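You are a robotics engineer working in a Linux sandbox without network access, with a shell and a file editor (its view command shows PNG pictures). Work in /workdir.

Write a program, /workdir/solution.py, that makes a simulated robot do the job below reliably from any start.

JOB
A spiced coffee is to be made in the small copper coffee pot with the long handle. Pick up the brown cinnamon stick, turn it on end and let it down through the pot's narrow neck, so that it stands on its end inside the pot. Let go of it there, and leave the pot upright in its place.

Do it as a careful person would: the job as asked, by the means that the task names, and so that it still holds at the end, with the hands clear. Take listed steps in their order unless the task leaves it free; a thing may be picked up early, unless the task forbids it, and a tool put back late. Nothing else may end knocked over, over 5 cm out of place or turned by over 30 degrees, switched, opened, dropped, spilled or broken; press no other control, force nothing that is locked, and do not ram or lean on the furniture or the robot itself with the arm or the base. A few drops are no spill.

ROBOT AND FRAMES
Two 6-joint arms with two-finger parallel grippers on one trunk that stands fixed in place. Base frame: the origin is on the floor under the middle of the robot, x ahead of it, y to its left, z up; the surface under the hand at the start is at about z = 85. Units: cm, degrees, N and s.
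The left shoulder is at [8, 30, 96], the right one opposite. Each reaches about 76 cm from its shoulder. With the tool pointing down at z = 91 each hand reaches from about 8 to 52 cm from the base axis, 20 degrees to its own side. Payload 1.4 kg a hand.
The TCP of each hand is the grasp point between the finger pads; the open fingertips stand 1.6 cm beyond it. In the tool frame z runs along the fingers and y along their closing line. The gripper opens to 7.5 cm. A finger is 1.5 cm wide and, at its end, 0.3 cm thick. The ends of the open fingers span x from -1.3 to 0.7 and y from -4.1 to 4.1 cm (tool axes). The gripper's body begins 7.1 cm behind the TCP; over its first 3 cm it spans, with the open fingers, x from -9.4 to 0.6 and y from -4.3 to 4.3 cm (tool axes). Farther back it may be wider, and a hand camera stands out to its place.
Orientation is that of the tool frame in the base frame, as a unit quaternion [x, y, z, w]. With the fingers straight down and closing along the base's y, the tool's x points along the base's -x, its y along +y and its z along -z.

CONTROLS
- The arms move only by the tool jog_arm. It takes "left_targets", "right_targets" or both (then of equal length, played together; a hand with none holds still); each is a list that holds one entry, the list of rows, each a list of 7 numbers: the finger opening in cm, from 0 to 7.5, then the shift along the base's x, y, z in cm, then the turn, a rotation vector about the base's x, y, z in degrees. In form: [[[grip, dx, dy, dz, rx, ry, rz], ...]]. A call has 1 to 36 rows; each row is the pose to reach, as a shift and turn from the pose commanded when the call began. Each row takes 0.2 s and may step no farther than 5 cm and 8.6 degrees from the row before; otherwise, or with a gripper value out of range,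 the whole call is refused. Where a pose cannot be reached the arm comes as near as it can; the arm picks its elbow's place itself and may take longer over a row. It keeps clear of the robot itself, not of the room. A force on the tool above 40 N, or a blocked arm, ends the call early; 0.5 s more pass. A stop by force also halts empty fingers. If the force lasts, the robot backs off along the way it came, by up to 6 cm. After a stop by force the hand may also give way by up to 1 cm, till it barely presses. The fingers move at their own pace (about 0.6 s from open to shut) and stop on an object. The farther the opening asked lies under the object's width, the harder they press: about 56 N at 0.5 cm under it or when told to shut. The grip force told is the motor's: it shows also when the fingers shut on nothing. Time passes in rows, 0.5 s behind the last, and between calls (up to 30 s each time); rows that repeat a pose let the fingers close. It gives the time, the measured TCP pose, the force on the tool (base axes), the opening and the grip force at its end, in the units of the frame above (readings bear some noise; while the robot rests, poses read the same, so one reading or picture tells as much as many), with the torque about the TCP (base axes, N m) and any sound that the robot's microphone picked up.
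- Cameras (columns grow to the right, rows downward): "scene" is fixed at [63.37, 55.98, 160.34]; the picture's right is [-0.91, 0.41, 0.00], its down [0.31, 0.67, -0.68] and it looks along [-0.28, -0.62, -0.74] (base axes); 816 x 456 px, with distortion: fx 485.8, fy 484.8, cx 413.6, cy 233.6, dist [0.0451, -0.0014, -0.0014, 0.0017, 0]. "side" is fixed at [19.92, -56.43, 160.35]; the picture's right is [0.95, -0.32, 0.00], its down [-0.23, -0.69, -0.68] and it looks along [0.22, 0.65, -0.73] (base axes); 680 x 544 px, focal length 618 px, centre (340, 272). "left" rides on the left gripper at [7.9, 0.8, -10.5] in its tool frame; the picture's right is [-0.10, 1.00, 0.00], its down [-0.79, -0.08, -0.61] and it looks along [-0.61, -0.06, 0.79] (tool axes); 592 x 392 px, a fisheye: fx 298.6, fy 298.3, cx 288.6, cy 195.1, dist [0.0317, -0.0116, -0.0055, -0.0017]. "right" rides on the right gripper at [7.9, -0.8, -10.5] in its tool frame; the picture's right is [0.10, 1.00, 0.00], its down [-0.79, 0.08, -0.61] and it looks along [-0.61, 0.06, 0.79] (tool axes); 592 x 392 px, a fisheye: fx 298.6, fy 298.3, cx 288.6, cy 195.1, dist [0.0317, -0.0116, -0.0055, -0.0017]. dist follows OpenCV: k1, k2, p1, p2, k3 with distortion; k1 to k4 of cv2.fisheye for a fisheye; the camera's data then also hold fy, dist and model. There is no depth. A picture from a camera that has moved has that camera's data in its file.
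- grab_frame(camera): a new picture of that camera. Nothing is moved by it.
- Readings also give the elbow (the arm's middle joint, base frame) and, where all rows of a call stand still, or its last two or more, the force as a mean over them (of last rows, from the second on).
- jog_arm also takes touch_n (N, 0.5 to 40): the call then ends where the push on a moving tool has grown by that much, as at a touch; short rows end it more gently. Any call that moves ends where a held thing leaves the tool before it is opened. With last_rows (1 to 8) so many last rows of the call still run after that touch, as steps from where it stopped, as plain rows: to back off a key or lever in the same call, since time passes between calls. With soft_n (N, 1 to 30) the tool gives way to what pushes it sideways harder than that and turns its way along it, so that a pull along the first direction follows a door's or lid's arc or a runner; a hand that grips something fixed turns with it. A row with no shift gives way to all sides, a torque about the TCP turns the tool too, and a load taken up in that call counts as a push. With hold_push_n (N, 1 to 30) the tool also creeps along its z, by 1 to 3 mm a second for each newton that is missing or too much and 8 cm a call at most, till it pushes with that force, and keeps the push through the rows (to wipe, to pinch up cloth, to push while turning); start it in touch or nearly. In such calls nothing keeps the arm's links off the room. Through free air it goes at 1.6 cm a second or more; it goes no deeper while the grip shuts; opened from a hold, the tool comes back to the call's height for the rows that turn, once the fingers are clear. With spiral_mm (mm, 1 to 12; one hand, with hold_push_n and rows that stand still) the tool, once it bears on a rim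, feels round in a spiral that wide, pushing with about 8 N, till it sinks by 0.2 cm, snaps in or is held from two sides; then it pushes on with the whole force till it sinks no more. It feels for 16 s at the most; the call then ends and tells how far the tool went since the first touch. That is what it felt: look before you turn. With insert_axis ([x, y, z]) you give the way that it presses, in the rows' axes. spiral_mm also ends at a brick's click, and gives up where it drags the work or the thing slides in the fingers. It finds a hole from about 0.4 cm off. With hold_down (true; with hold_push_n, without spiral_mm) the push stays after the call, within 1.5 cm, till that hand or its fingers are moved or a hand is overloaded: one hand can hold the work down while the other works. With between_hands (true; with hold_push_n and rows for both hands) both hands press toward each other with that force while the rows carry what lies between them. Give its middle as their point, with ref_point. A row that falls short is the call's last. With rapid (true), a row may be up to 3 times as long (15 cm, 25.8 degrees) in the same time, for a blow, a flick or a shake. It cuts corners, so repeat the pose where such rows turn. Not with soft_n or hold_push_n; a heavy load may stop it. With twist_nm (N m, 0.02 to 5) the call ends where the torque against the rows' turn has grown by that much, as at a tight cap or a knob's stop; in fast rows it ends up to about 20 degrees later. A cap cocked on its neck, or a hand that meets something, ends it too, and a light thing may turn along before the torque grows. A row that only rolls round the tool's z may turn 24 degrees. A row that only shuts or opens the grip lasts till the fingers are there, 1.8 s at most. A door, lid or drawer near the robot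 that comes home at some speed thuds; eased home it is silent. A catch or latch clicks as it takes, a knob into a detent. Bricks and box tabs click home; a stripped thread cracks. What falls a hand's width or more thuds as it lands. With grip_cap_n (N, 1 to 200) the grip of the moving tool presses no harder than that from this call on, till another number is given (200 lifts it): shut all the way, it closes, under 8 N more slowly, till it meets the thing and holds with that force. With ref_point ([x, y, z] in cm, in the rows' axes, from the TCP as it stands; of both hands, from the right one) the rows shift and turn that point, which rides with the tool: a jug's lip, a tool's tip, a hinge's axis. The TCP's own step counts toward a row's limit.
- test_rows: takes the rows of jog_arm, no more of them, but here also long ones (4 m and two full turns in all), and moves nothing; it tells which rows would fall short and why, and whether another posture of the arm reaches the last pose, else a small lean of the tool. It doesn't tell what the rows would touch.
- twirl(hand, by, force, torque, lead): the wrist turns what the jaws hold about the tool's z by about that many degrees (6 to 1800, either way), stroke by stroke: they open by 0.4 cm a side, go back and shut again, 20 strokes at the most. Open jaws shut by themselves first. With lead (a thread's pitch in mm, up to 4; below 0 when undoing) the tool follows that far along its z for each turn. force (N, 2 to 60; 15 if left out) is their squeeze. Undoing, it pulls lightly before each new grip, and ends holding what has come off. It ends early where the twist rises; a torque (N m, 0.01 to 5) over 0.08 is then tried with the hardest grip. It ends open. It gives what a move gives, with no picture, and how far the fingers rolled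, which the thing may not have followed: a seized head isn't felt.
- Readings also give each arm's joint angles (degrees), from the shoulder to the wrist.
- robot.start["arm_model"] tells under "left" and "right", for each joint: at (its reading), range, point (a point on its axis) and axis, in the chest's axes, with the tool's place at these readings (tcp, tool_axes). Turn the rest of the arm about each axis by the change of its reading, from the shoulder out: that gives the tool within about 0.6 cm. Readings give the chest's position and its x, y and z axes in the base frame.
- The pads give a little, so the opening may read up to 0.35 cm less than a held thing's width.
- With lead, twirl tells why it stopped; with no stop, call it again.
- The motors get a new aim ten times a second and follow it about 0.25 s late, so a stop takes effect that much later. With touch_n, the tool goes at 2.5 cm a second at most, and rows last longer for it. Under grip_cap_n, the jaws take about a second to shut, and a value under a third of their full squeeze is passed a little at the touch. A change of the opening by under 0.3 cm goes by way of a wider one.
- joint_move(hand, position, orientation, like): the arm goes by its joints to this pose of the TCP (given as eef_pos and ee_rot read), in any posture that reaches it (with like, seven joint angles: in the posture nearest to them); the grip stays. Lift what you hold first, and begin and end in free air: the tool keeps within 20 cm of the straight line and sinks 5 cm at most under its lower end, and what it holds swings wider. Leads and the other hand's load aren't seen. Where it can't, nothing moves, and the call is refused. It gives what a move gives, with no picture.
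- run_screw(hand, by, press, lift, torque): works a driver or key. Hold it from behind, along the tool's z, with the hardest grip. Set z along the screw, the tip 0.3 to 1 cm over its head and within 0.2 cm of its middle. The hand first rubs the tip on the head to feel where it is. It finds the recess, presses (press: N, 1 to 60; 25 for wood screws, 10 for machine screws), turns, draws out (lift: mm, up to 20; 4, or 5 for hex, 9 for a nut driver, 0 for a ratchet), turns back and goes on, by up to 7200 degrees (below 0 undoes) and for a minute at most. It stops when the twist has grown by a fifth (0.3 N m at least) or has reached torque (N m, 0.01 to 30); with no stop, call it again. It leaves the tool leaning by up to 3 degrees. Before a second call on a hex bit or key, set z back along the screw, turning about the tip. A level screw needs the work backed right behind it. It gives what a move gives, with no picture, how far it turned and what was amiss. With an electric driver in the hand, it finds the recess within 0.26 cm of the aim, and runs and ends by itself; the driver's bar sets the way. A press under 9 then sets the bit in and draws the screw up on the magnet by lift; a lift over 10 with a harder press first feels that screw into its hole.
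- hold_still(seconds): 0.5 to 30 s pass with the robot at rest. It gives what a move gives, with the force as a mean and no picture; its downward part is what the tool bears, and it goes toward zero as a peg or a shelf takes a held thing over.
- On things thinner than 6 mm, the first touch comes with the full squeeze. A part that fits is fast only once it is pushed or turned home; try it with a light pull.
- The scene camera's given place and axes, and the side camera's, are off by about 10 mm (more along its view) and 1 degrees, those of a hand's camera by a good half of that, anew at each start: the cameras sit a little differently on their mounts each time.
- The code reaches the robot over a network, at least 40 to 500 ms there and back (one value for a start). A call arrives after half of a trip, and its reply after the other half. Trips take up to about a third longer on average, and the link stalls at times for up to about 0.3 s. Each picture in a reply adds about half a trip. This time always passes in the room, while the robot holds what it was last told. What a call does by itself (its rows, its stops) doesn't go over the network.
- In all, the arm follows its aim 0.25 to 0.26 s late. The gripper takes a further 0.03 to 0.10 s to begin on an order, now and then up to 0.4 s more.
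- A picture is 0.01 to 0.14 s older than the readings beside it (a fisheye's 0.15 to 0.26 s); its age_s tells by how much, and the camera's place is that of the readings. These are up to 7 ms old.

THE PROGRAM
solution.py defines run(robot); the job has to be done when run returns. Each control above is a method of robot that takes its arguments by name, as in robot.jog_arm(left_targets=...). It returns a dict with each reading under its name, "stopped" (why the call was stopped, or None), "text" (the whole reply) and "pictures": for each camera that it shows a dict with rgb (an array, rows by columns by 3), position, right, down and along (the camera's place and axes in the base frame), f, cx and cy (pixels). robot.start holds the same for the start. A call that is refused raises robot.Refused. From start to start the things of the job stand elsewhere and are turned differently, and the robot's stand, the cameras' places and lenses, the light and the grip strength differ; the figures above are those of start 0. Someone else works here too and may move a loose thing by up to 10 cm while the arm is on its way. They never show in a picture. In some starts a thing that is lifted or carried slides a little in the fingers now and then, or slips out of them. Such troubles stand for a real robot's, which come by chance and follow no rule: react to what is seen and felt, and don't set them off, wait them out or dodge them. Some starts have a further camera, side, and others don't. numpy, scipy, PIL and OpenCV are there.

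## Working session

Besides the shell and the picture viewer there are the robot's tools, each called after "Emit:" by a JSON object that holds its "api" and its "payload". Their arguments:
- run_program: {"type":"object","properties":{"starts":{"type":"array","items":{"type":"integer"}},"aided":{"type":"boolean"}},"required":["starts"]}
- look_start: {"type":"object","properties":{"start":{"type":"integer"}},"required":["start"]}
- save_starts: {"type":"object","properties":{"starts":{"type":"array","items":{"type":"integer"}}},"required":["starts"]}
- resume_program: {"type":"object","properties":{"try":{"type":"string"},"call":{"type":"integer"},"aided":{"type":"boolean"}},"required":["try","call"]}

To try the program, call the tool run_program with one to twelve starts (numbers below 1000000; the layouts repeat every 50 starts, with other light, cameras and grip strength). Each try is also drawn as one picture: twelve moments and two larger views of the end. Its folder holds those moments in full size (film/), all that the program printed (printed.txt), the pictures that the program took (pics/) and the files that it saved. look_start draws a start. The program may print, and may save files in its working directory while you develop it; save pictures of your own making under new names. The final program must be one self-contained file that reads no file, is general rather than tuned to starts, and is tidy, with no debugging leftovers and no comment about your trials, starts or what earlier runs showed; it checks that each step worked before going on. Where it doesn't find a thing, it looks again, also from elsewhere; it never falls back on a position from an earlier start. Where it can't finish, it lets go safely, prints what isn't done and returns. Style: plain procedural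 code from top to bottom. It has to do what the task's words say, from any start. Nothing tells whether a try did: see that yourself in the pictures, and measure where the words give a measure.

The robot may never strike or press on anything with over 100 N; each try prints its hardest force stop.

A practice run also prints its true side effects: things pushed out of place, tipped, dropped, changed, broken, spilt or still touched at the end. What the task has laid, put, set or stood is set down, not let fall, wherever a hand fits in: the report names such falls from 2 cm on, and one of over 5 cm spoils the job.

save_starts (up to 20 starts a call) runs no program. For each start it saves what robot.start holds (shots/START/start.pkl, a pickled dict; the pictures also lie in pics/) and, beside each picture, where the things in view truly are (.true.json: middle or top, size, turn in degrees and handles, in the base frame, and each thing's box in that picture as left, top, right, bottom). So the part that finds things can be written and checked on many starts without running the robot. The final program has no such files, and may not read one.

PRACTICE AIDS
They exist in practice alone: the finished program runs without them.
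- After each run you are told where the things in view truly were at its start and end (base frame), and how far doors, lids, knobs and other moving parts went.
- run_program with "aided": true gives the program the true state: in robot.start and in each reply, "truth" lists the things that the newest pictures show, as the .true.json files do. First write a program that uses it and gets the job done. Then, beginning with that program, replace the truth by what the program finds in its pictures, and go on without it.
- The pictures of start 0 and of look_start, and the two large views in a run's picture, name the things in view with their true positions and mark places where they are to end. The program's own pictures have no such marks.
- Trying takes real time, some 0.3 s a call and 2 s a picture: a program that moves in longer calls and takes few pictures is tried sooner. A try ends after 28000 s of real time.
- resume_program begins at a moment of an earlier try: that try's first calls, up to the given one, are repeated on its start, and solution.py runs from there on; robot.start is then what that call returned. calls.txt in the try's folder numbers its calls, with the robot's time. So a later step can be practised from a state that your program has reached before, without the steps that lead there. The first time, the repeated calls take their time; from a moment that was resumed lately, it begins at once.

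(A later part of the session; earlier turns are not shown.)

```bash
cd /workdir && wc -l src/*.py && cat src/1_head.py src/2_chart.py src/3_fit.py
```

```text
  149 src/1_head.py
   89 src/2_chart.py
   58 src/3_fit.py
  203 src/4_find.py
   54 src/5_arm.py
  122 src/6_plan.py
  133 src/7_move.py
  195 src/8_steps.py
 1003 total
"""Stands the cinnamon stick on its end inside the copper coffee pot.

The cameras and the arms are off by more than the pot's neck allows, so every picture is first
placed by the pattern of the counter top. The stick is gripped near one end with the hand at a
slant, which lets the fingertips follow it into the pot's mouth. Where it lies badly for that
grip, it is first laid down at a better spot. Units: cm and degrees, base frame.
"""
import itertools

import cv2
import numpy as np
from scipy import ndimage
from scipy.optimize import least_squares
from scipy.spatial.transform import Rotation

HANDS = {"left": 1, "right": -1}
UP = np.array([0.0, 0.0, 1.0])
TABLE = 85.0
TALLEST = 12  # height taken for things whose top is not seen

STICK_HALF, STICK_RADIUS = 4.0, 0.6
RIM_HEIGHT, RIM_RADIUS, NECK_HEIGHT, POT_FLOOR = 6.7, 2.8, 5.0, 0.25

OPEN = 7.5
JOINTS = [0, 1, 3, 4, 5, 6]  # the third of the seven joint readings is a dummy
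FINGERTIP = np.array([0.0, 0.0, 1.6])
# The hand with its camera, as balls in the tool frame: x, y, z, radius.
HAND_BALLS = np.array(
    [[x, side * y, z, r] for side in (1, -1) for x, y, z, r in [
        (0, 1.6, 1, 0.6), (-0.8, 1.6, -0.7, 1.2), (-0.8, 2.4, -3.5, 1.5), (-3.3, 2.4, -3.8, 1.4),
        (-1, 3.5, -7.2, 1.8), (-4.5, 3.5, -7, 1.8), (-7.8, 3.3, -7.2, 1.8)]]
    + [[-7.8, 0, -7.8, 1.8], [-4.4, 0, -10, 3.5], [-4.4, 0, -14, 3.5], [-4.4, 0, -18, 3.5],
       [2, 0, -11.7, 1.2], [5, 0, -11.7, 1.3], [8.8, 0, -11.7, 2.4]])

END_SLANT, END_SHIFT = 30.0, -2.2  # the grip for the pot: the hand's slant, and its place from the stick's middle
LEAN = 5.0  # the stick's lean in the pot, which steepens the fingers

# High poses of the left hand: x, y, z, yaw, pitch.
WALL_LOOKOUTS = [(34, 27, 112, -10, 60), (36, 24, 110, -20, 66), (34, 30, 114, 0, 55)]
NEAR = (38, 17, 106, -22, 22)
PARKED = (32, 30, 112, -35, 40)

# The chart is the counter top seen from straight above: rows run along x, columns along y.
CELL = 0.125
CORNER = np.array([26.0, -60.0, TABLE])
GRID = CORNER + CELL * np.dstack([*np.indices((512, 928)), np.zeros((512, 928))])


# ---------------------------------------------------------------- geometry

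def length(v):
    return np.linalg.norm(v, axis=-1)


def unit(v):
    v = np.asarray(v, float)
    return v / (length(v)[..., None] + 1e-12)


def turn(vector):
    """Rotation matrix of a rotation vector in degrees."""
    return Rotation.from_rotvec(vector, degrees=True).as_matrix()


def turn_vector(matrix):
    return Rotation.from_matrix(matrix).as_rotvec(degrees=True)


def apply(matrices, vectors):
    return np.einsum("...ij,...j->...i", matrices, vectors)


def heading(degrees):
    """Level unit vector at this angle from the base's x."""
    a = np.radians(degrees)
    return np.stack([np.cos(a), np.sin(a), 0 * a], -1)


def bearing(v):
    return np.degrees(np.arctan2(v[..., 1], v[..., 0]))


def facing(yaw, pitch):
    """Tool axes with the fingers raised by pitch from straight down toward yaw, the camera trailing."""
    return turn(np.multiply.outer(yaw, UP)) @ turn(np.multiply.outer(180.0 - pitch, [0, 1, 0]))


def choices(*values):
    """Every combination of the values, as one flat array for each."""
    return [a.ravel() for a in np.meshgrid(*values, indexing="ij")]


# ---------------------------------------------------------------- cameras

def prepare(picture):
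    """Adds the camera's pose ("at", "axes") to a picture; "read" keeps the pose as it was told."""
    pic = dict(picture)
    pic["at"] = np.array(pic["position"], float)
    pic["axes"] = Rotation.from_matrix(np.transpose([pic["right"], pic["down"], pic["along"]])).as_matrix()
    pic["read"] = pic["at"], pic["axes"]
    pic["rgb"] = np.asarray(pic["rgb"], np.float32)
    return pic


def project(pic, points):
    """Pixels (column, row) of points."""
    c = (points - pic["at"]) @ pic["axes"]
    k = pic.get("dist", np.zeros(5))
    if pic.get("model") == "fisheye":
        r = length(c[..., :2]) + 1e-9
        t = np.minimum(np.arctan2(r, c[..., 2]), 1.35)
        u = c[..., :2] * (t * np.polyval([k[3], k[2], k[1], k[0], 1], t * t) / r)[..., None]
    else:
        x, y = np.moveaxis(np.clip(c[..., :2] / np.maximum(c[..., 2:], 1e-3), -1.3, 1.3), -1, 0)
        r2 = x * x + y * y
        gain = np.polyval([k[4], k[1], k[0], 1], r2)
        u = np.stack([x * gain + 2 * k[2] * x * y + k[3] * (r2 + 2 * x * x),
                      y * gain + 2 * k[3] * x * y + k[2] * (r2 + 2 * y * y)], -1)
    return u * [pic["f"], pic.get("fy", pic["f"])] + [pic["cx"], pic["cy"]]


def sample(image, pixels):
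    """Values of a one-channel image at pixels; NaN outside it."""
    return ndimage.map_coordinates(image, [pixels[..., 1], pixels[..., 0]], order=1, cval=np.nan)


def blur(image, sigma):
    return cv2.GaussianBlur(image, (0, 0), sigma)


def on_table(pic, rays):
    """Where rays, given in the camera's axes, meet the counter top."""
    d = rays @ pic["axes"].T
    return pic["at"] + d * (TABLE - pic["at"][2]) / np.minimum(d[..., 2:], -1e-3)


def from_above(pic, image, height=0.0):
    """The image laid flat on the chart at a height, and its pixels per cell (0 where unseen)."""
    u = project(pic, GRID[1::4, 1::4] + [CELL / 2, CELL / 2, height]).astype(np.float32)
    u = cv2.resize(u, GRID.shape[1::-1], interpolation=cv2.INTER_LINEAR)
    a, b = np.gradient(u, axis=(0, 1))
    area = np.abs(a[..., 0] * b[..., 1] - a[..., 1] * b[..., 0])
    detail = area / np.sqrt((a * a + b * b).sum(-1) - area + 1e-9)
    sharp = cv2.remap(image, u, None, cv2.INTER_LINEAR)
    soft = cv2.remap(blur(image, 1.2), u, None, cv2.INTER_LINEAR)
    seen = ((u > 2) & (u < np.array(image.shape[::-1]) - 3)).all(-1)
    return np.where(detail > 1.6, soft, sharp), np.minimum(detail, 1.2) * seen


# ---------------------------------------------------------------- placing pictures by the counter's pattern

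def pattern(pic):
    """The fine pattern that a picture shows on the chart, with each cell's weight."""
    grey, detail = from_above(pic, np.log(pic["rgb"][..., 1:].mean(-1) + 8))
    usable = cv2.erode((detail > 0.17).astype(np.float32), np.ones((7, 7)))
    fine = blur(grey, 0.8) - blur(grey, 3)
    return usable * fine / np.sqrt(blur(fine * fine, 4) + 0.02 ** 2), usable * detail


def match(a, b, reach, half=14, most=300):
    """Pairs of points where patches of pattern a are found again in pattern b."""
    shared = cv2.blur(((a[1] > 0) & (b[1] > 0)).astype(np.float32), (2 * half, 2 * half))
    lively = cv2.blur(np.abs(a[0]), (2 * half, 2 * half))
    edge = half + 1
    spots = np.argwhere(((shared > 0.8) & (lively > 0.4))[edge:-edge:half, edge:-edge:half]) * half + edge
    spots = spots[np.argsort(-a[1][tuple(spots.T)] * np.random.default_rng(0).random(len(spots)))[:most]]
    pairs = []
    for i, j in spots:
        i0, j0 = max(i - half - reach, 0), max(j - half - reach, 0)
        s = cv2.matchTemplate(b[0][i0:i + edge + reach, j0:j + edge + reach],
                              a[0][i - half:i + edge, j - half:j + edge], cv2.TM_CCORR_NORMED)
        _, best, _, (v, u) = cv2.minMaxLoc(s)
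        if best > 0.5 and 0 < u < s.shape[0] - 1 and 0 < v < s.shape[1] - 1:
            du = (s[u + 1, v] - s[u - 1, v]) / (4 * best - 2 * s[u + 1, v] - 2 * s[u - 1, v] + 1e-6)
            dv = (s[u, v + 1] - s[u, v - 1]) / (4 * best - 2 * s[u, v + 1] - 2 * s[u, v - 1] + 1e-6)
            pairs.append([[i, j, 0], [i0 + half + u + du, j0 + half + v + dv, 0]])
    pairs = CORNER + CELL * np.reshape(pairs, (-1, 2, 3))
    if len(pairs) >= 14:
        found, good = cv2.findHomography(pairs[:, 0, :2], pairs[:, 1, :2], cv2.RANSAC, 0.2)
        if found is not None and good.sum() >= 14:
            return pairs[good.ravel() > 0]
    return pairs[:0]


def adjust(pics, links):
    """Corrects the cameras' poses till matched points coincide.

    A link is (i, j, pairs) between two pictures, or (i, None, pairs) to the chart.
    """
    def rays(i, points):
        return unit((points - pics[i]["at"]) @ pics[i]["axes"])

    links = [(i, j, rays(i, p[:, 0]), p[:, 1] if j is None else rays(j, p[:, 1])) for i, j, p in links]
    spread = np.repeat([[1.0, 3.0] if p.get("model") == "fisheye" else [1.2, 1.0] for p in pics], 3, axis=1)

    def misfit(x):
        for pic, change in zip(pics, x.reshape(-1, 6) * spread):
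            pic["at"], pic["axes"] = pic["read"][0] + change[:3], turn(change[3:]) @ pic["read"][1]
        gaps = [on_table(pics[i], a) - (b if j is None else on_table(pics[j], b)) for i, j, a, b in links]
        return np.concatenate([x, np.concatenate(gaps)[:, :2].ravel() / 0.1])

    misfit(least_squares(misfit, np.zeros(6 * len(pics)), max_nfev=20).x)


def bare_counter(a, b):
    """Cells where two patterns agree, which they do only where both show the counter itself."""
    return blur(a[0] * b[0], 6) > 0.6 * np.sqrt(blur(a[0] ** 2, 6) * blur(b[0] ** 2, 6)) + 0.03


def make_chart(pics):
    """Fits pictures to each other and merges what they show of the bare counter."""
    couples = list(itertools.combinations(range(len(pics)), 2))
    for reach in (52, 28, 8):
        patterns = [pattern(pic) for pic in pics]
        adjust(pics, [(i, j, match(patterns[i], patterns[j], reach, most=150)) for i, j in couples])
    patterns = [pattern(pic) for pic in pics]
    for pic, own in zip(pics, patterns):
        agreed = np.any([bare_counter(own, other) for other in patterns if other is not own], axis=0)
        agreed &= from_above(pic, warmth(pic))[0] < 0.65
        pic["bare"] = cv2.morphologyEx(agreed.astype(np.uint8), cv2.MORPH_OPEN, np.ones((13, 13)))
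    labels, _ = ndimage.label(sum(pic["bare"] for pic in pics))
    counter = labels == 1 + np.argmax(np.bincount(labels.ravel(), minlength=2)[1:])
    for pic in pics:
        pic["bare"] = (pic["bare"] * counter).astype(np.float32)
    weights = [pic["bare"] * own[1] ** 2 for pic, own in zip(pics, patterns)]
    return sum(w * own[0] for w, own in zip(weights, patterns)) / (sum(weights) + 1e-6), sum(weights)


def place_on_chart(pic, chart):
    """Corrects a picture's camera pose; tells whether enough of the counter was recognised."""
    for reach in (48, 8):
        pairs = match(pattern(pic), chart, reach)
        if not len(pairs):
            return False
        adjust([pic], [(0, None, pairs)])
    return len(pairs) >= 25


# ---------------------------------------------------------------- finding things

def colours(pic):
    """Logarithms of red, green and blue: their differences depend little on the light."""
    return np.moveaxis(np.log(blur(pic["rgb"], 0.6) + 8), -1, 0)


def brownness(pic):
    """High on the stick and the pot's handle, low on the counter, the fingers and bare metal."""
    r, g, b = colours(pic)
    return (r - g - (g - b - 0.5).clip(0)).clip(-0.05)


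def warmth(pic):
    """High on all of the pot, low on the counter and the fingers."""
    r, _, b = colours(pic)
    return (r - b).clip(-0.1, 1.3)


def fit_outline(views, outline, guess, spread, reaches):
    """Fits a shape to the edges where images fall off from inside the shape to outside.

    views holds (picture, image, least step) triples. outline(x, picture) gives lines of points on
    the shape's edge and a point inside for each. Returns x and the share of the edge that was seen.
    """
    guess = x = np.array(guess, float)
    for reach in reaches:
        marks = []
        for pic, image, least in views:
            edge, inside = outline(x, pic)
            u = project(pic, edge)
            normal = unit(np.gradient(u, axis=-2)[..., ::-1] * [1, -1])
            normal *= np.sign(((u - project(pic, inside)) * normal).sum(-1, keepdims=True))
            u, normal = u.reshape(-1, 2), normal.reshape(-1, 2)
            far = max(reach * pic["f"] / length(edge - pic["at"]).mean(), 2.0)
            offsets = np.arange(-far - 1.5, far + 1.6, 0.25)
            profile = sample(image, u[:, None] + offsets[:, None] * normal[:, None])
            step = np.nan_to_num(profile[:, :-12] - profile[:, 12:])
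            offsets = offsets[6:-6]
            best = np.argmax(step * np.exp(-0.5 * (offsets / far) ** 2), axis=1)
            weight = np.clip(step[np.arange(len(u)), best] / least - 0.5, 0, 1)
            marks.append((pic, u + offsets[best, None] * normal, normal, weight))

        def gaps(y):
            return np.concatenate([((project(pic, outline(y, pic)[0]).reshape(-1, 2) - u) * normal).sum(-1)
                                   for pic, u, normal, _ in marks])

        weights = np.concatenate([mark[3] for mark in marks])
        scale = max(1.0, np.average(np.abs(gaps(x)), weights=weights + 1e-9) / 2)

        def misfit(y):
            gap = gaps(y) / scale
            return np.concatenate([(y - guess) / spread, weights * np.sign(gap) * np.sqrt(np.log1p(gap ** 2))])

        x = least_squares(misfit, x, x_scale=spread, max_nfev=25).x
    return x, np.mean((weights > 0.3) & (np.abs(gaps(x)) < 2))
```

```bash
cd /workdir && cat src/4_find.py src/5_arm.py
```

```text
def finger_outline(x, _):
    """Edges of the wide open fingertips in the tool frame, shifted and turned by x."""
    back = np.linspace(0.25, 2.8, 16)
    edge, inside = [], []
    for side in (1, -1):
        inner = np.c_[-0.47 - 0.8 * back, side * (OPEN / 2 + 0 * back), 1.6 - back]
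        outer = np.c_[0.6 + 0 * back, side * (OPEN / 2 + 0.27 + 0.18 * back), 1.6 - back]
        end = np.c_[0.6 + 0 * back, side * (OPEN / 2 + 0.09 + 0.04 * back), 1.6 + 0 * back]
        edge += [inner, outer, end]
        inside += [outer, inner, end - UP]
    return np.array([edge, inside]) @ turn(x[3:]).T + x[:3]


def stick_outline(middle, along, pic):
    """Both flanks and both points of the spindle-shaped stick."""
    s = np.r_[-3.7:-2.7:4j, -2.2:2.2:8j, 2.7:3.7:4j][:, None]
    radius = STICK_RADIUS * np.interp(np.abs(s), [0, 1.8, 2.7, 3.3, 4], [1, 0.97, 0.85, 0.62, 0.15])
    across = unit(np.cross(along, middle - pic["at"]))
    axis = middle + s * along
    ends = [middle + end * (STICK_HALF - 0.05) * along + 0.015 * s * across for end in (1, -1)]
    return (np.array([axis + radius * across, axis - radius * across, *ends]),
            np.array([axis, axis, 0 * axis + middle, 0 * axis + middle]))


def pot_outline(foot, pic):
    """The far side of the pot's rim and the flanks of its belly."""
    eye = pic["at"] - foot
    rim = foot + RIM_HEIGHT * UP
    arcs = rim + RIM_RADIUS * heading(bearing(eye) + np.linspace(80, 280, 24).reshape(3, 8))
    height = np.linspace(0.8, 3.6, 8)
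    radius = 3.2 - 0.18 * height
    angle = np.degrees(np.arccos(np.clip((radius - 0.18 * (eye[2] - height)) / length(eye[:2]), -0.7, 0.7)))
    axis = foot + height[:, None] * UP
    flanks = [axis + radius[:, None] * heading(bearing(eye) + side * angle) for side in (1, -1)]
    return np.array([*arcs, *flanks]), np.array([*(0 * arcs + rim), axis, axis])


def handle_line(foot, angle):
    """Points along the pot's handle, from the neck out."""
    out = np.linspace(3, 13, 11)[:, None]
    return foot + out * heading(angle) + (4.6 + 0.44 * out) * UP


def coarse_chart(pic, image, height):
    """The image laid flat at a height, in cells twice as wide as the chart's; NaN where unseen."""
    flat, detail = from_above(pic, image, height)
    return np.where(detail > 0.1, blur(flat, 1.5), np.nan)[::2, ::2]


def around(flat, offsets):
    """For each cell of a coarse chart, the values at these offsets from it."""
    padded = np.pad(flat, 24, constant_values=np.nan)
    starts = 24 + np.rint(np.array(offsets)[:, :2] / (2 * CELL)).astype(int)
    return np.array([padded[i:i + flat.shape[0], j:j + flat.shape[1]] for i, j in starts])


def peaks(score, count):
    """Cells of the highest local maxima."""
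    cells = np.argwhere((score == ndimage.maximum_filter(score, 21)) & (score > 0))
    return cells[np.argsort(-score[tuple(cells.T)])[:count]]


def covered(pic, points):
    """Mask of the pixels that the hull of these points covers."""
    mask = np.zeros(pic["rgb"].shape[:2], np.uint8)
    if ((points - pic["at"]) @ pic["axes"][:, 2]).min() > 1:
        cv2.fillConvexPoly(mask, cv2.convexHull(np.rint(project(pic, points)).astype(np.int32)), 1)
    return mask > 0


def covered_by_belly(pic, foot):
    ring = foot + 3.3 * heading(np.arange(0, 360, 20))
    return covered(pic, np.r_[ring, ring + RIM_HEIGHT * UP])


def brownness_beside_pot(pic, pot):
    """Brownness, with NaN on the pot and on its handle, which looks like the stick."""
    handle = handle_line(pot["foot"], pot["handle"])[:, None] + 1.1 * np.r_[np.eye(3), -np.eye(3)]
    return np.where(covered_by_belly(pic, pot["foot"]) | covered(pic, handle.reshape(-1, 3)), np.nan, brownness(pic))


def find_handle(pics, foot):
    """The direction in which the handle stands out from the pot."""
    angles = np.arange(0, 360, 2.0)
    lines = np.array([handle_line(foot, angle)[3:-1] for angle in angles])
    score = np.zeros(len(angles))
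    for pic in pics:
        wood = sample(np.where(covered_by_belly(pic, foot), 0, brownness(pic)), project(pic, lines))
        wood = np.nan_to_num(wood).clip(0, 0.5)
        score += (wood - np.minimum(np.roll(wood, 12, 0), np.roll(wood, -12, 0))).clip(0).mean(1)
    return angles[np.argmax(ndimage.gaussian_filter1d(score, 1, mode="wrap"))]


def find_pot(pics):
    """The upright pot's foot and its handle's direction, or None. Two pictures must show its mouth."""
    votes = []
    for pic in pics:
        r, g, b = colours(pic)
        flat = coarse_chart(pic, np.minimum(r - g, 0.3 + 2 * (g - b)), RIM_HEIGHT)
        mouth = np.sort(around(flat, 1.7 * heading(np.arange(0, 360, 45))), axis=0)[1:6].mean(0)
        beside = np.sort(around(flat, 3.7 * heading(np.arange(0, 360, 30))), axis=0)[5]
        votes.append(np.nan_to_num(mouth - np.maximum(beside, 0.25)).clip(0, 0.5))
    best, best_score = None, 0
    for i, j in peaks(sum(votes), 4):
        views = [(pic, warmth(pic), 0.25) for pic, vote in zip(pics, votes) if vote[i, j] > 0.12]
        if len(views) >= 2:
            xy, share = fit_outline(views, lambda x, pic: pot_outline(np.r_[x, TABLE], pic),
                                    GRID[2 * i, 2 * j, :2], [1, 1], (1.0, 0.6, 0.3, 0.2))
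            if share > 0.6 and share * sum(votes)[i, j] > best_score:
                best, best_score = np.r_[xy, TABLE], share * sum(votes)[i, j]
    return None if best is None else {"foot": best, "handle": find_handle(pics, best)}


def find_lying_stick(pics, pot, near=None):
    """The middle and direction of the stick on the counter, or None.

    Two pictures must show it at the same spot; one will do where it is expected near a point.
    """
    angles = np.arange(0, 180, 7.5)
    images = [brownness_beside_pot(pic, pot) for pic in pics]
    votes = []
    for pic, image in zip(pics, images):
        flat = np.nan_to_num(coarse_chart(pic, np.nan_to_num(image), STICK_RADIUS)).clip(0)
        scores = []
        for angle in angles:
            along, across = heading(angle), heading(angle + 90)
            core = np.linspace(-2.8, 2.8, 7)[:, None] * along
            beside = [around(flat, core[::2] + side * across).mean(0) for side in (1.8, -1.8)]
            beyond = around(flat, [5.2 * along, -5.2 * along])
            scores.append(np.sort(around(flat, core), axis=0)[1:4].mean(0) - np.max([*beside, *beyond], axis=0))
        votes.append(np.tanh(np.nan_to_num(scores).clip(0) / 0.35))
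    total = sum(votes)
    if near is not None:
        total = total * (length(GRID[::2, ::2] - near) < 3)
    for i, j in peaks(total.max(0), 4):
        k = total[:, i, j].argmax()
        views = [(pic, image, 0.1) for pic, image, vote in zip(pics, images, votes) if vote[k, i, j] > 0.2]
        if len(views) >= (2 if near is None else 1):
            x, share = fit_outline(
                views, lambda x, pic: stick_outline(np.r_[x[:2], TABLE + STICK_RADIUS], heading(x[2]), pic),
                [*GRID[2 * i, 2 * j, :2], angles[k]], [1, 1, 8], (1.0, 0.5, 0.25, 0.15))
            if share > 0.6:
                return {"middle": np.r_[x[:2], TABLE + STICK_RADIUS], "along": heading(x[2])}
    return None


def find_held_stick(pics, pot, tool, held):
    """The stick in the tool frame, looked for about where it was; None if the first picture lacks it.

    It may have slid along itself or swung about the line that the fingers close on.
    """
    position, axes = tool
    pinch = held["middle"] + held["along"] * ((FINGERTIP - held["middle"]) @ held["along"])
    deeper = np.cross([0, 1, 0], held["along"])

    def moved(x):
        along = turn(x[1] * np.array([0, 1, 0]) + x[2] * deeper) @ held["along"]
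        start = pinch + x[3] * deeper + [0, x[4], 0]
        return {"middle": start + along * ((held["middle"] - pinch) @ held["along"] + x[0]), "along": along}

    def outline(x, pic):
        stick = moved(x)
        return [lines[:3] for lines in stick_outline(position + axes @ stick["middle"], axes @ stick["along"], pic)]

    def contrast(x, pic, image):
        edge, inside = outline(x, pic)
        step = 0.35 * unit(edge - inside)
        inner, outer = sample(image, project(pic, np.array([edge - step, edge + step])))
        return np.nan_to_num(inner - outer)[:, 6:].clip(-0.3, 0.3).mean()

    images = [brownness_beside_pot(pic, pot) for pic in pics]
    guesses = np.array([[slide, swing, 0, 0, 0] for slide in np.arange(-2, 2.1, 0.25) for swing in range(-36, 61, 4)])
    scores = np.array([[contrast(x, pic, image) for pic, image in zip(pics, images)] for x in guesses])
    best = np.argmax(scores.clip(0.03).sum(1) - 0.02 * length(guesses[:, :2] / [1, 15]))
    if scores[best, 0] < 0.05:
        return None
    views = [(pic, image, 0.1) for pic, image, score in zip(pics, images, scores[best]) if score >= 0.05]
    return moved(fit_outline(views, outline, guesses[best], [0.5, 4, 2, 0.15, 0.1], (0.4, 0.25, 0.15))[0])


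def map_obstacles(pics, pot, stick):
    """Distance to the other things on the counter, in 1 cm cubes, and to the bare counter's border.

    A point is free where some camera sees bare counter behind it.
    """
    floor = GRID[::8, ::8]
    levels = np.arange(26)
    free = np.zeros((*floor.shape[:2], len(levels)), bool)
    for pic in pics:
        rays = (floor[:, :, None] + levels[:, None] * UP - pic["at"]) @ pic["axes"]
        behind = (on_table(pic, rays) - CORNER) / CELL
        free |= sample(pic["bare"], behind[..., 1::-1]) > 0.5
    free[length(floor - pot["foot"]) < 5.5] = True
    if stick is not None:
        line = stick["middle"] + np.arange(-3.5, 4)[:, None] * stick["along"]
        free[length(floor[:, :, None] - line).min(-1) < 2.5] = True
    bare = free[..., 0].copy()
    free[(np.cumsum(bare, axis=0) < 3) & bare.any(0)] = True
    free[..., TALLEST:] = True
    return (ndimage.distance_transform_edt(np.cumsum(free, axis=2)) - 0.5,
            ndimage.distance_transform_edt(np.pad(bare, 1))[1:-1, 1:-1])


# ---------------------------------------------------------------- arm kinematics

def read_arm(start, hand):
    """The arm's model in the base frame, with the wrist's sideways joint set straight."""
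    model = start["arm_model"][hand]
    chest, origin = np.array(start["chest axes"], float), np.array(start["chest position"], float)
    arm = {"at": np.array(model["at"])[JOINTS], "range": np.array(model["range"])[JOINTS],
           "point": np.array(model["point"])[JOINTS] @ chest + origin,
           "axis": unit(np.array(model["axis"])[JOINTS] @ chest)}
    straighten, pivot = turn(arm["axis"][4] * (90 - arm["at"][4])), arm["point"][4]
    arm["at"][4] = 90
    arm["point"][5] = pivot + straighten @ (arm["point"][5] - pivot)
    arm["axis"][5] = straighten @ arm["axis"][5]
    arm["wrist"] = arm["point"][5] + arm["axis"][5] * ((pivot - arm["point"][5]) @ arm["axis"][5])
    arm["tcp"] = pivot + straighten @ (model["tcp"] @ chest + origin - pivot)
    arm["tool"] = straighten @ Rotation.from_matrix((model["tool_axes"] @ chest).T).as_matrix()
    return arm


def forward(arm, q):
    """Tool position and axes for one or many sets of joint angles."""
    position, axes = arm["tcp"], arm["tool"]
    for i in range(5, -1, -1):
        rotation = turn(np.multiply.outer(q[..., i] - arm["at"][i], arm["axis"][i]))
        position, axes = arm["point"][i] + apply(rotation, position - arm["point"][i]), rotation @ axes
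    return position, axes


def inverse(arm, positions, axes):
    """Joint angles for many tool poses, and their least margin to a joint's end (below 0: out of reach)."""
    base, hinge = arm["point"][0], arm["axis"][1]
    out = unit(np.cross(hinge, UP))
    change = axes @ arm["tool"].T
    wrist = positions + change @ (arm["wrist"] - arm["tcp"]) - base
    yaw = bearing(wrist) - bearing(out)
    frame = Rotation.from_matrix(np.c_[arm["axis"][4], hinge, np.cross(arm["axis"][4], hinge)]).as_matrix()
    rest = frame.T @ turn(-yaw[:, None] * UP) @ change @ frame
    pitch = np.arctan2(rest[:, 0, 2], rest[:, 2, 2])
    sideways = -np.arcsin(rest[:, 1, 2].clip(-1, 1))
    roll = np.arctan2(rest[:, 1, 0], rest[:, 1, 1]) * np.sign(arm["axis"][5] @ frame[:, 2])

    # In the arm's own upright plane, points are complex numbers: outward + i * upward.
    shoulder, elbow, knuckle, centre = (np.r_[arm["point"][1:4], [arm["wrist"]]] - base) @ (out + 1j * UP)
    upper, fore = elbow - shoulder, knuckle - elbow
    span = length(wrist[:, :2]) + 1j * wrist[:, 2] - (centre - knuckle) * np.exp(-1j * pitch) - shoulder
    cosine = (abs(upper) ** 2 + abs(span) ** 2 - abs(fore) ** 2) / (2 * abs(upper) * abs(span))
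    new_upper = abs(upper) * np.exp(1j * (np.angle(span) + np.arccos(cosine.clip(-1, 1))))
    first, second = np.angle(upper / new_upper), np.angle(fore / (span - new_upper))
    q = arm["at"] + np.c_[yaw * np.sign(arm["axis"][0][2]),
                          np.degrees(np.c_[first, second - first, pitch - second, sideways, roll])]
    margin = np.minimum(q - arm["range"][:, 0], arm["range"][:, 1] - q).min(1)
    return q, np.minimum(margin, 5 * (abs(upper) + abs(fore) - abs(span)))
```

```bash
cd /workdir && cat src/6_plan.py src/7_move.py
```

```text
# ---------------------------------------------------------------- planning

def hand_balls(positions, axes, held=None):
    """Centres and radii of the balls that stand for the hand, and the stick in it, at many poses."""
    balls = HAND_BALLS
    if held is not None:
        line = held["middle"] + np.linspace(-3.4, 3.4, 5)[:, None] * held["along"]
        balls = np.r_[balls, np.c_[line, np.full(5, STICK_RADIUS)]]
    return positions[:, None] + balls[:, :3] @ np.swapaxes(axes, 1, 2), balls[:, 3]


def clearance(rig, centres, radii, belly=True):
    """The least distance of each set of balls from the things on the counter."""
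    foot = rig["pot"]["foot"]
    gaps = ndimage.map_coordinates(rig["room"], np.moveaxis(centres - CORNER, -1, 0), order=1, mode="nearest")
    root, end = handle_line(foot, rig["pot"]["handle"])[[0, -1]]
    part = ((centres - root) @ (end - root) / length(end - root) ** 2).clip(0, 1)
    gaps = np.minimum(gaps, length(centres - root - part[..., None] * (end - root)) - 0.8)
    if belly:
        c = centres - foot
        gaps = np.minimum(gaps, np.hypot((length(c[..., :2]) - 3.2).clip(0), (c[..., 2] - RIM_HEIGHT).clip(0)))
    return (gaps - radii).min(-1)


def pose_cost(rig, hand, positions, axes, belly=True):
    """Cost of poses by how near they and the way up from them come to things and to the joints' ends."""
    _, margin = inverse(rig[hand], *as_read(rig[hand], positions, axes))
    cost = np.full(len(positions), np.inf)
    ok = margin > 2.5
    centres, radii = hand_balls(positions[ok], axes[ok])
    gap = np.min([clearance(rig, centres + rise * UP, radii, belly) for rise in (0, 2.5, 5, 7.5)], axis=0)
    cost[ok] = np.where(gap > 0.1, 2 * (3 - gap).clip(0) ** 2, np.inf) + ((12 - margin[ok]).clip(0) / 4) ** 2
    return cost


def hand_on_stick(middles, angles, rolls, slants, shifts, depths):
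    """Tool poses for a level stick between the fingertips.

    The stick points along angles, which is the camera's side. The hand is rolled about it and slants
    along it; the fingers' lowest corner is shifted from its middle and reaches depths past its axis.
    """
    along = heading(angles)
    rolled = turn(along * rolls[:, None])
    axes = rolled @ facing(angles + 180, -slants)
    corner = FINGERTIP + np.outer(0.065 - 0.535 * np.sign(slants), [1, 0, 0])
    return middles + shifts[:, None] * along - depths[:, None] * (rolled @ UP) - apply(axes, corner), axes


def grip_depth(rolls):
    """How far past the stick's axis the fingers get before the lower one meets the counter."""
    return (STICK_RADIUS - 0.05 - 0.88 * np.sin(np.radians(np.abs(rolls)))) / np.cos(np.radians(rolls))


def best_grips(rig, hand, middles, angles, rolls, slants, shifts, extra, depths=None):
    """The possible ones among these grips, the cheapest first."""
    depths = grip_depth(rolls) if depths is None else depths
    positions, axes = hand_on_stick(middles, angles, rolls, slants, shifts, depths)
    middles = np.broadcast_to(middles, positions.shape)
    cost = pose_cost(rig, hand, positions, axes) + (rolls / 9) ** 2 + extra
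    return [{"hand": hand, "position": positions[i], "axes": axes[i], "middle": middles[i], "angle": angles[i],
             "roll": rolls[i], "slant": slants[i], "shift": shifts[i], "cost": cost[i]}
            for i in np.argsort(cost)[:400] if np.isfinite(cost[i])]


def plan_lowering(rig, hand, held):
    """The best tool axes for letting the held stick down into the pot, and their cost."""
    foot = rig["pot"]["foot"]
    aside, lean = choices(np.arange(-70, 71, 5.0), [LEAN, LEAN - 8, LEAN + 8, LEAN + 16, LEAN - 16, LEAN - 24])
    slant = np.degrees(np.arctan2(held["along"][2], held["along"][0]))
    axes = facing(bearing(foot - rig[hand]["point"][0]) + aside, 90 - slant - lean)
    lowest = foot + POT_FLOOR * UP - axes @ lower_end(held)
    cost = sum(pose_cost(rig, hand, lowest + rise * UP, axes, belly=False) for rise in (0, RIM_HEIGHT + 2)) / 2
    cost += (aside / 40) ** 2 + ((lean - LEAN) / 5) ** 2 + ((30 - slant - lean).clip(0) / 3) ** 2
    cost[slant + lean < 20] = np.inf
    return axes[np.argmin(cost)], cost.min()


def lower_end(held):
    return held["middle"] + STICK_HALF * held["along"]


def end_grips(rig, middles, angles, extra):
    """Grips from which either hand could go on to the pot, for a stick lying in any of these ways."""
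    along = np.array([np.cos(np.radians(END_SLANT)), 0, np.sin(np.radians(END_SLANT))])
    held = {"middle": np.array([-0.2, 0, 1.1]) - END_SHIFT * along, "along": along}
    i, rolls = choices(np.arange(len(angles)), [0.0] if len(angles) > 2 else [0.0, -5, 5, -10, 10])
    grips = []
    for hand in HANDS:
        cost = extra[i] + plan_lowering(rig, hand, held)[1]
        grips += best_grips(rig, hand, middles[i], angles[i], rolls, END_SLANT + 0 * rolls, END_SHIFT + 0 * rolls, cost)
    return sorted(grips, key=lambda grip: grip["cost"])


def plan_grip(rig, stick):
    """The next grip, and the grip's pose at a better spot if the stick must be laid there first."""
    both_ways = bearing(stick["along"]) + np.array([0.0, 180.0])
    plans = [(grip["cost"] - 5, grip, None)
             for grip in end_grips(rig, np.array([stick["middle"]] * 2), both_ways, np.zeros(2))[:1]]

    floor, border = GRID[::16, ::16], rig["border"][::2, ::2]
    from_pot = length(floor - rig["pot"]["foot"])
    roomy = (border > 5) & (from_pot > 10) & (np.abs(floor[..., 1]) < 40)
    i, angles = choices(np.arange(roomy.sum()), np.arange(0, 360, 7.5))
    spots = floor[roomy][i] + STICK_RADIUS * UP
    extra = (0.04 * length(spots - stick["middle"]) + 0.12 * (9 - border[roomy][i]).clip(0) ** 2
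             + 0.2 * (16 - from_pot[roomy][i]).clip(0))
    seconds = end_grips(rig, spots, angles, extra)
    spots, spot_angles, spot_costs = (np.array([grip[key] for grip in seconds]) for key in ("middle", "angle", "cost"))

    for hand, slant in itertools.product(HANDS if seconds else [], np.arange(-45, 31, 7.5)):
        angles, rolls, shifts = choices(both_ways, np.arange(-32, 33, 4.0), [0.0, -1.2, 1.2, -2.3, 2.3])
        extra = (slant / 35) ** 2 + 0.25 * shifts ** 2
        for first in best_grips(rig, hand, stick["middle"], angles, rolls, slant + 0 * rolls, shifts, extra)[:1]:
            i, flip, rolls = choices(np.arange(len(seconds)), [0, 180], [0.0, -8, 8, -16, 16])
            swing = np.abs((spot_angles[i] + flip - first["angle"] + 180) % 360 - 180)
            same = np.ones(len(i))
            lays = best_grips(rig, hand, spots[i], spot_angles[i] + flip, rolls, slant * same, first["shift"] * same,
                              spot_costs[i] + swing / 150, np.minimum(grip_depth(first["roll"]), grip_depth(rolls)))
            plans += [(first["cost"] + lay["cost"], first, lay) for lay in lays[:1]]
    return min(plans, key=lambda plan: plan[0])[1:] if plans else (None, None)


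# ---------------------------------------------------------------- moving and looking

def as_read(arm, positions, axes):
    """What the arm reads when its tool truly has these poses."""
    return positions - arm["shift"], arm["twist"].T @ axes


def joint_angles(rig, hand):
    return np.array(rig["reply"][hand + "_joint angles"], float)[JOINTS]


def read_pose(rig, hand):
    reply = rig["reply"]
    return np.array(reply[hand + "_eef_pos"], float), Rotation.from_quat(reply[hand + "_ee_rot"]).as_matrix()


def tool_pose(rig, hand):
    """The tool's pose on the chart: its readings, with the error that its camera last showed."""
    position, axes = read_pose(rig, hand)
    return position + rig[hand]["shift"], rig[hand]["twist"] @ axes


def holding(rig, hand):
    return rig[hand]["opening"] == 0 and 0.3 < rig["reply"][hand + "_width"] < 1.7


def jog(rig, hand, positions, axes):
    """Moves the tool through poses, of which the first stands for where it is now."""
    for first in range(0, len(positions) - 1, 34):
        part = slice(first + 1, first + 35)
        rows = np.c_[positions[part] - positions[first], turn_vector(axes[part] @ axes[first].T)]
        rows = [[rig[hand]["opening"], *row] for row in rows.tolist()]
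        rig["reply"] = rig["robot"].jog_arm(**{hand + "_targets": [rows + rows[-1:] * 2]})
        if rig["reply"]["stopped"]:
            raise RuntimeError("a move was cut short: " + str(rig["reply"]["stopped"]))


def set_opening(rig, hand, opening):
    rig[hand]["opening"] = opening
    jog(rig, hand, np.zeros((4, 3)), np.array([np.eye(3)] * 4))


def follow(rig, hand, postures, step=3.0):
    """Moves by the joints from posture to posture, easing in and out, by up to step cm a row."""
    arm = rig[hand]
    path = [joint_angles(rig, hand)]
    for goal in postures:
        positions, axes = forward(arm, np.linspace(path[-1], goal, 21))
        turns = length(turn_vector(axes[1:] @ np.swapaxes(axes[:-1], 1, 2)))
        count = int(np.ceil(20 * np.pi / 2 * max(length(np.diff(positions, axis=0)).max() / step, turns.max() / 7.5)))
        path += list(path[-1] + np.outer(1 - np.cos(np.linspace(0, np.pi, count + 1)[1:]), goal - path[-1]) / 2)
    jog(rig, hand, *forward(arm, np.array(path)))


def posture_for(rig, hand, position, axes, point=FINGERTIP):
    """Joint angles for a pose; if need be the tool is turned a little about a point of its own."""
    turns = np.transpose(choices(*[np.arange(-10, 11, 2.0)] * 3))
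    options = turn(turns[np.argsort(length(turns))]) @ axes
    q, margin = inverse(rig[hand], *as_read(rig[hand], position + axes @ point - options @ point, options))
    if margin.max() < 1.5:
        raise RuntimeError("the " + hand + " hand cannot reach its place")
    return q[np.argmax(margin >= 1.5)]


def lowest_height(arm, postures, held):
    centres, radii = hand_balls(*forward(arm, postures), held)
    return (centres[..., 2] - radii).min(1) + arm["shift"][2] - TABLE


def raised(arm, q, height, held=None):
    """The posture, swung up at the shoulder till all of the hand is that high above the counter."""
    options = q - np.outer(np.arange(0, 45, 0.5), [0, 1, 0, 0, 0, 0])
    return options[np.argmax(np.minimum(lowest_height(arm, options, held), height))]


def travel(rig, hand, goal, least_height, held=None):
    """Goes up, across and down to a posture, no higher than the things on the way ask for."""
    arm = rig[hand]
    for height in np.arange(least_height, 22, 1.5):
        start, end = raised(arm, joint_angles(rig, hand), height, held), raised(arm, goal, height, held)
        across = np.linspace(start, end, 40)
        centres, radii = hand_balls(*forward(arm, across), held)
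        lowest = lowest_height(arm, across, held).min()
        if lowest >= TALLEST or (lowest >= least_height and clearance(rig, centres + arm["shift"], radii).min() > 3):
            break
    follow(rig, hand, [start, end, goal])


def settle(rig, hand, position, axes, tolerance, point=FINGERTIP, tries=5):
    """Moves gently to a pose close by, and again while friction leaves the tool's point off its aim."""
    for _ in range(tries):
        follow(rig, hand, [posture_for(rig, hand, position, axes, point)], step=0.8)
        now, now_axes = tool_pose(rig, hand)
        miss = now + now_axes @ point - position - axes @ point
        if length(miss) < tolerance:
            break
    return miss


def grab(rig, camera):
    """A new picture, with the best pose that is known for its camera."""
    pic = prepare(rig["robot"].grab_frame(camera=camera)["pictures"][camera])
    if camera in rig["fixed"]:
        pic["at"], pic["axes"] = rig["fixed"][camera]
    elif camera in HANDS and "mount" in rig[camera]:
        (position, axes), mount = tool_pose(rig, camera), rig[camera]["mount"]
        pic["at"], pic["axes"] = pic["read"] = position + axes @ mount[0], axes @ mount[1]
    return pic


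def learn_error(rig, hand, pic):
    """Notes how far the hand's readings are from the pose that its picture shows."""
    arm, (position, axes) = rig[hand], read_pose(rig, hand)
    true_axes = pic["axes"] @ arm["mount"][1].T
    arm["shift"], arm["twist"] = pic["at"] - true_axes @ arm["mount"][0] - position, true_axes @ axes.T


def look(rig, camera):
    """A new picture placed on the chart; a hand's picture also tells where that hand truly is."""
    pic = grab(rig, camera)
    if camera in HANDS:
        if place_on_chart(pic, rig["chart"]):
            learn_error(rig, camera, pic)
        else:
            pic["at"], pic["axes"] = pic["read"]
    return pic


def look_all(rig, hand):
    """New pictures from every camera, this hand's first."""
    return [look(rig, camera) for camera in sorted(rig["cameras"], key=lambda camera: camera != hand)]
```

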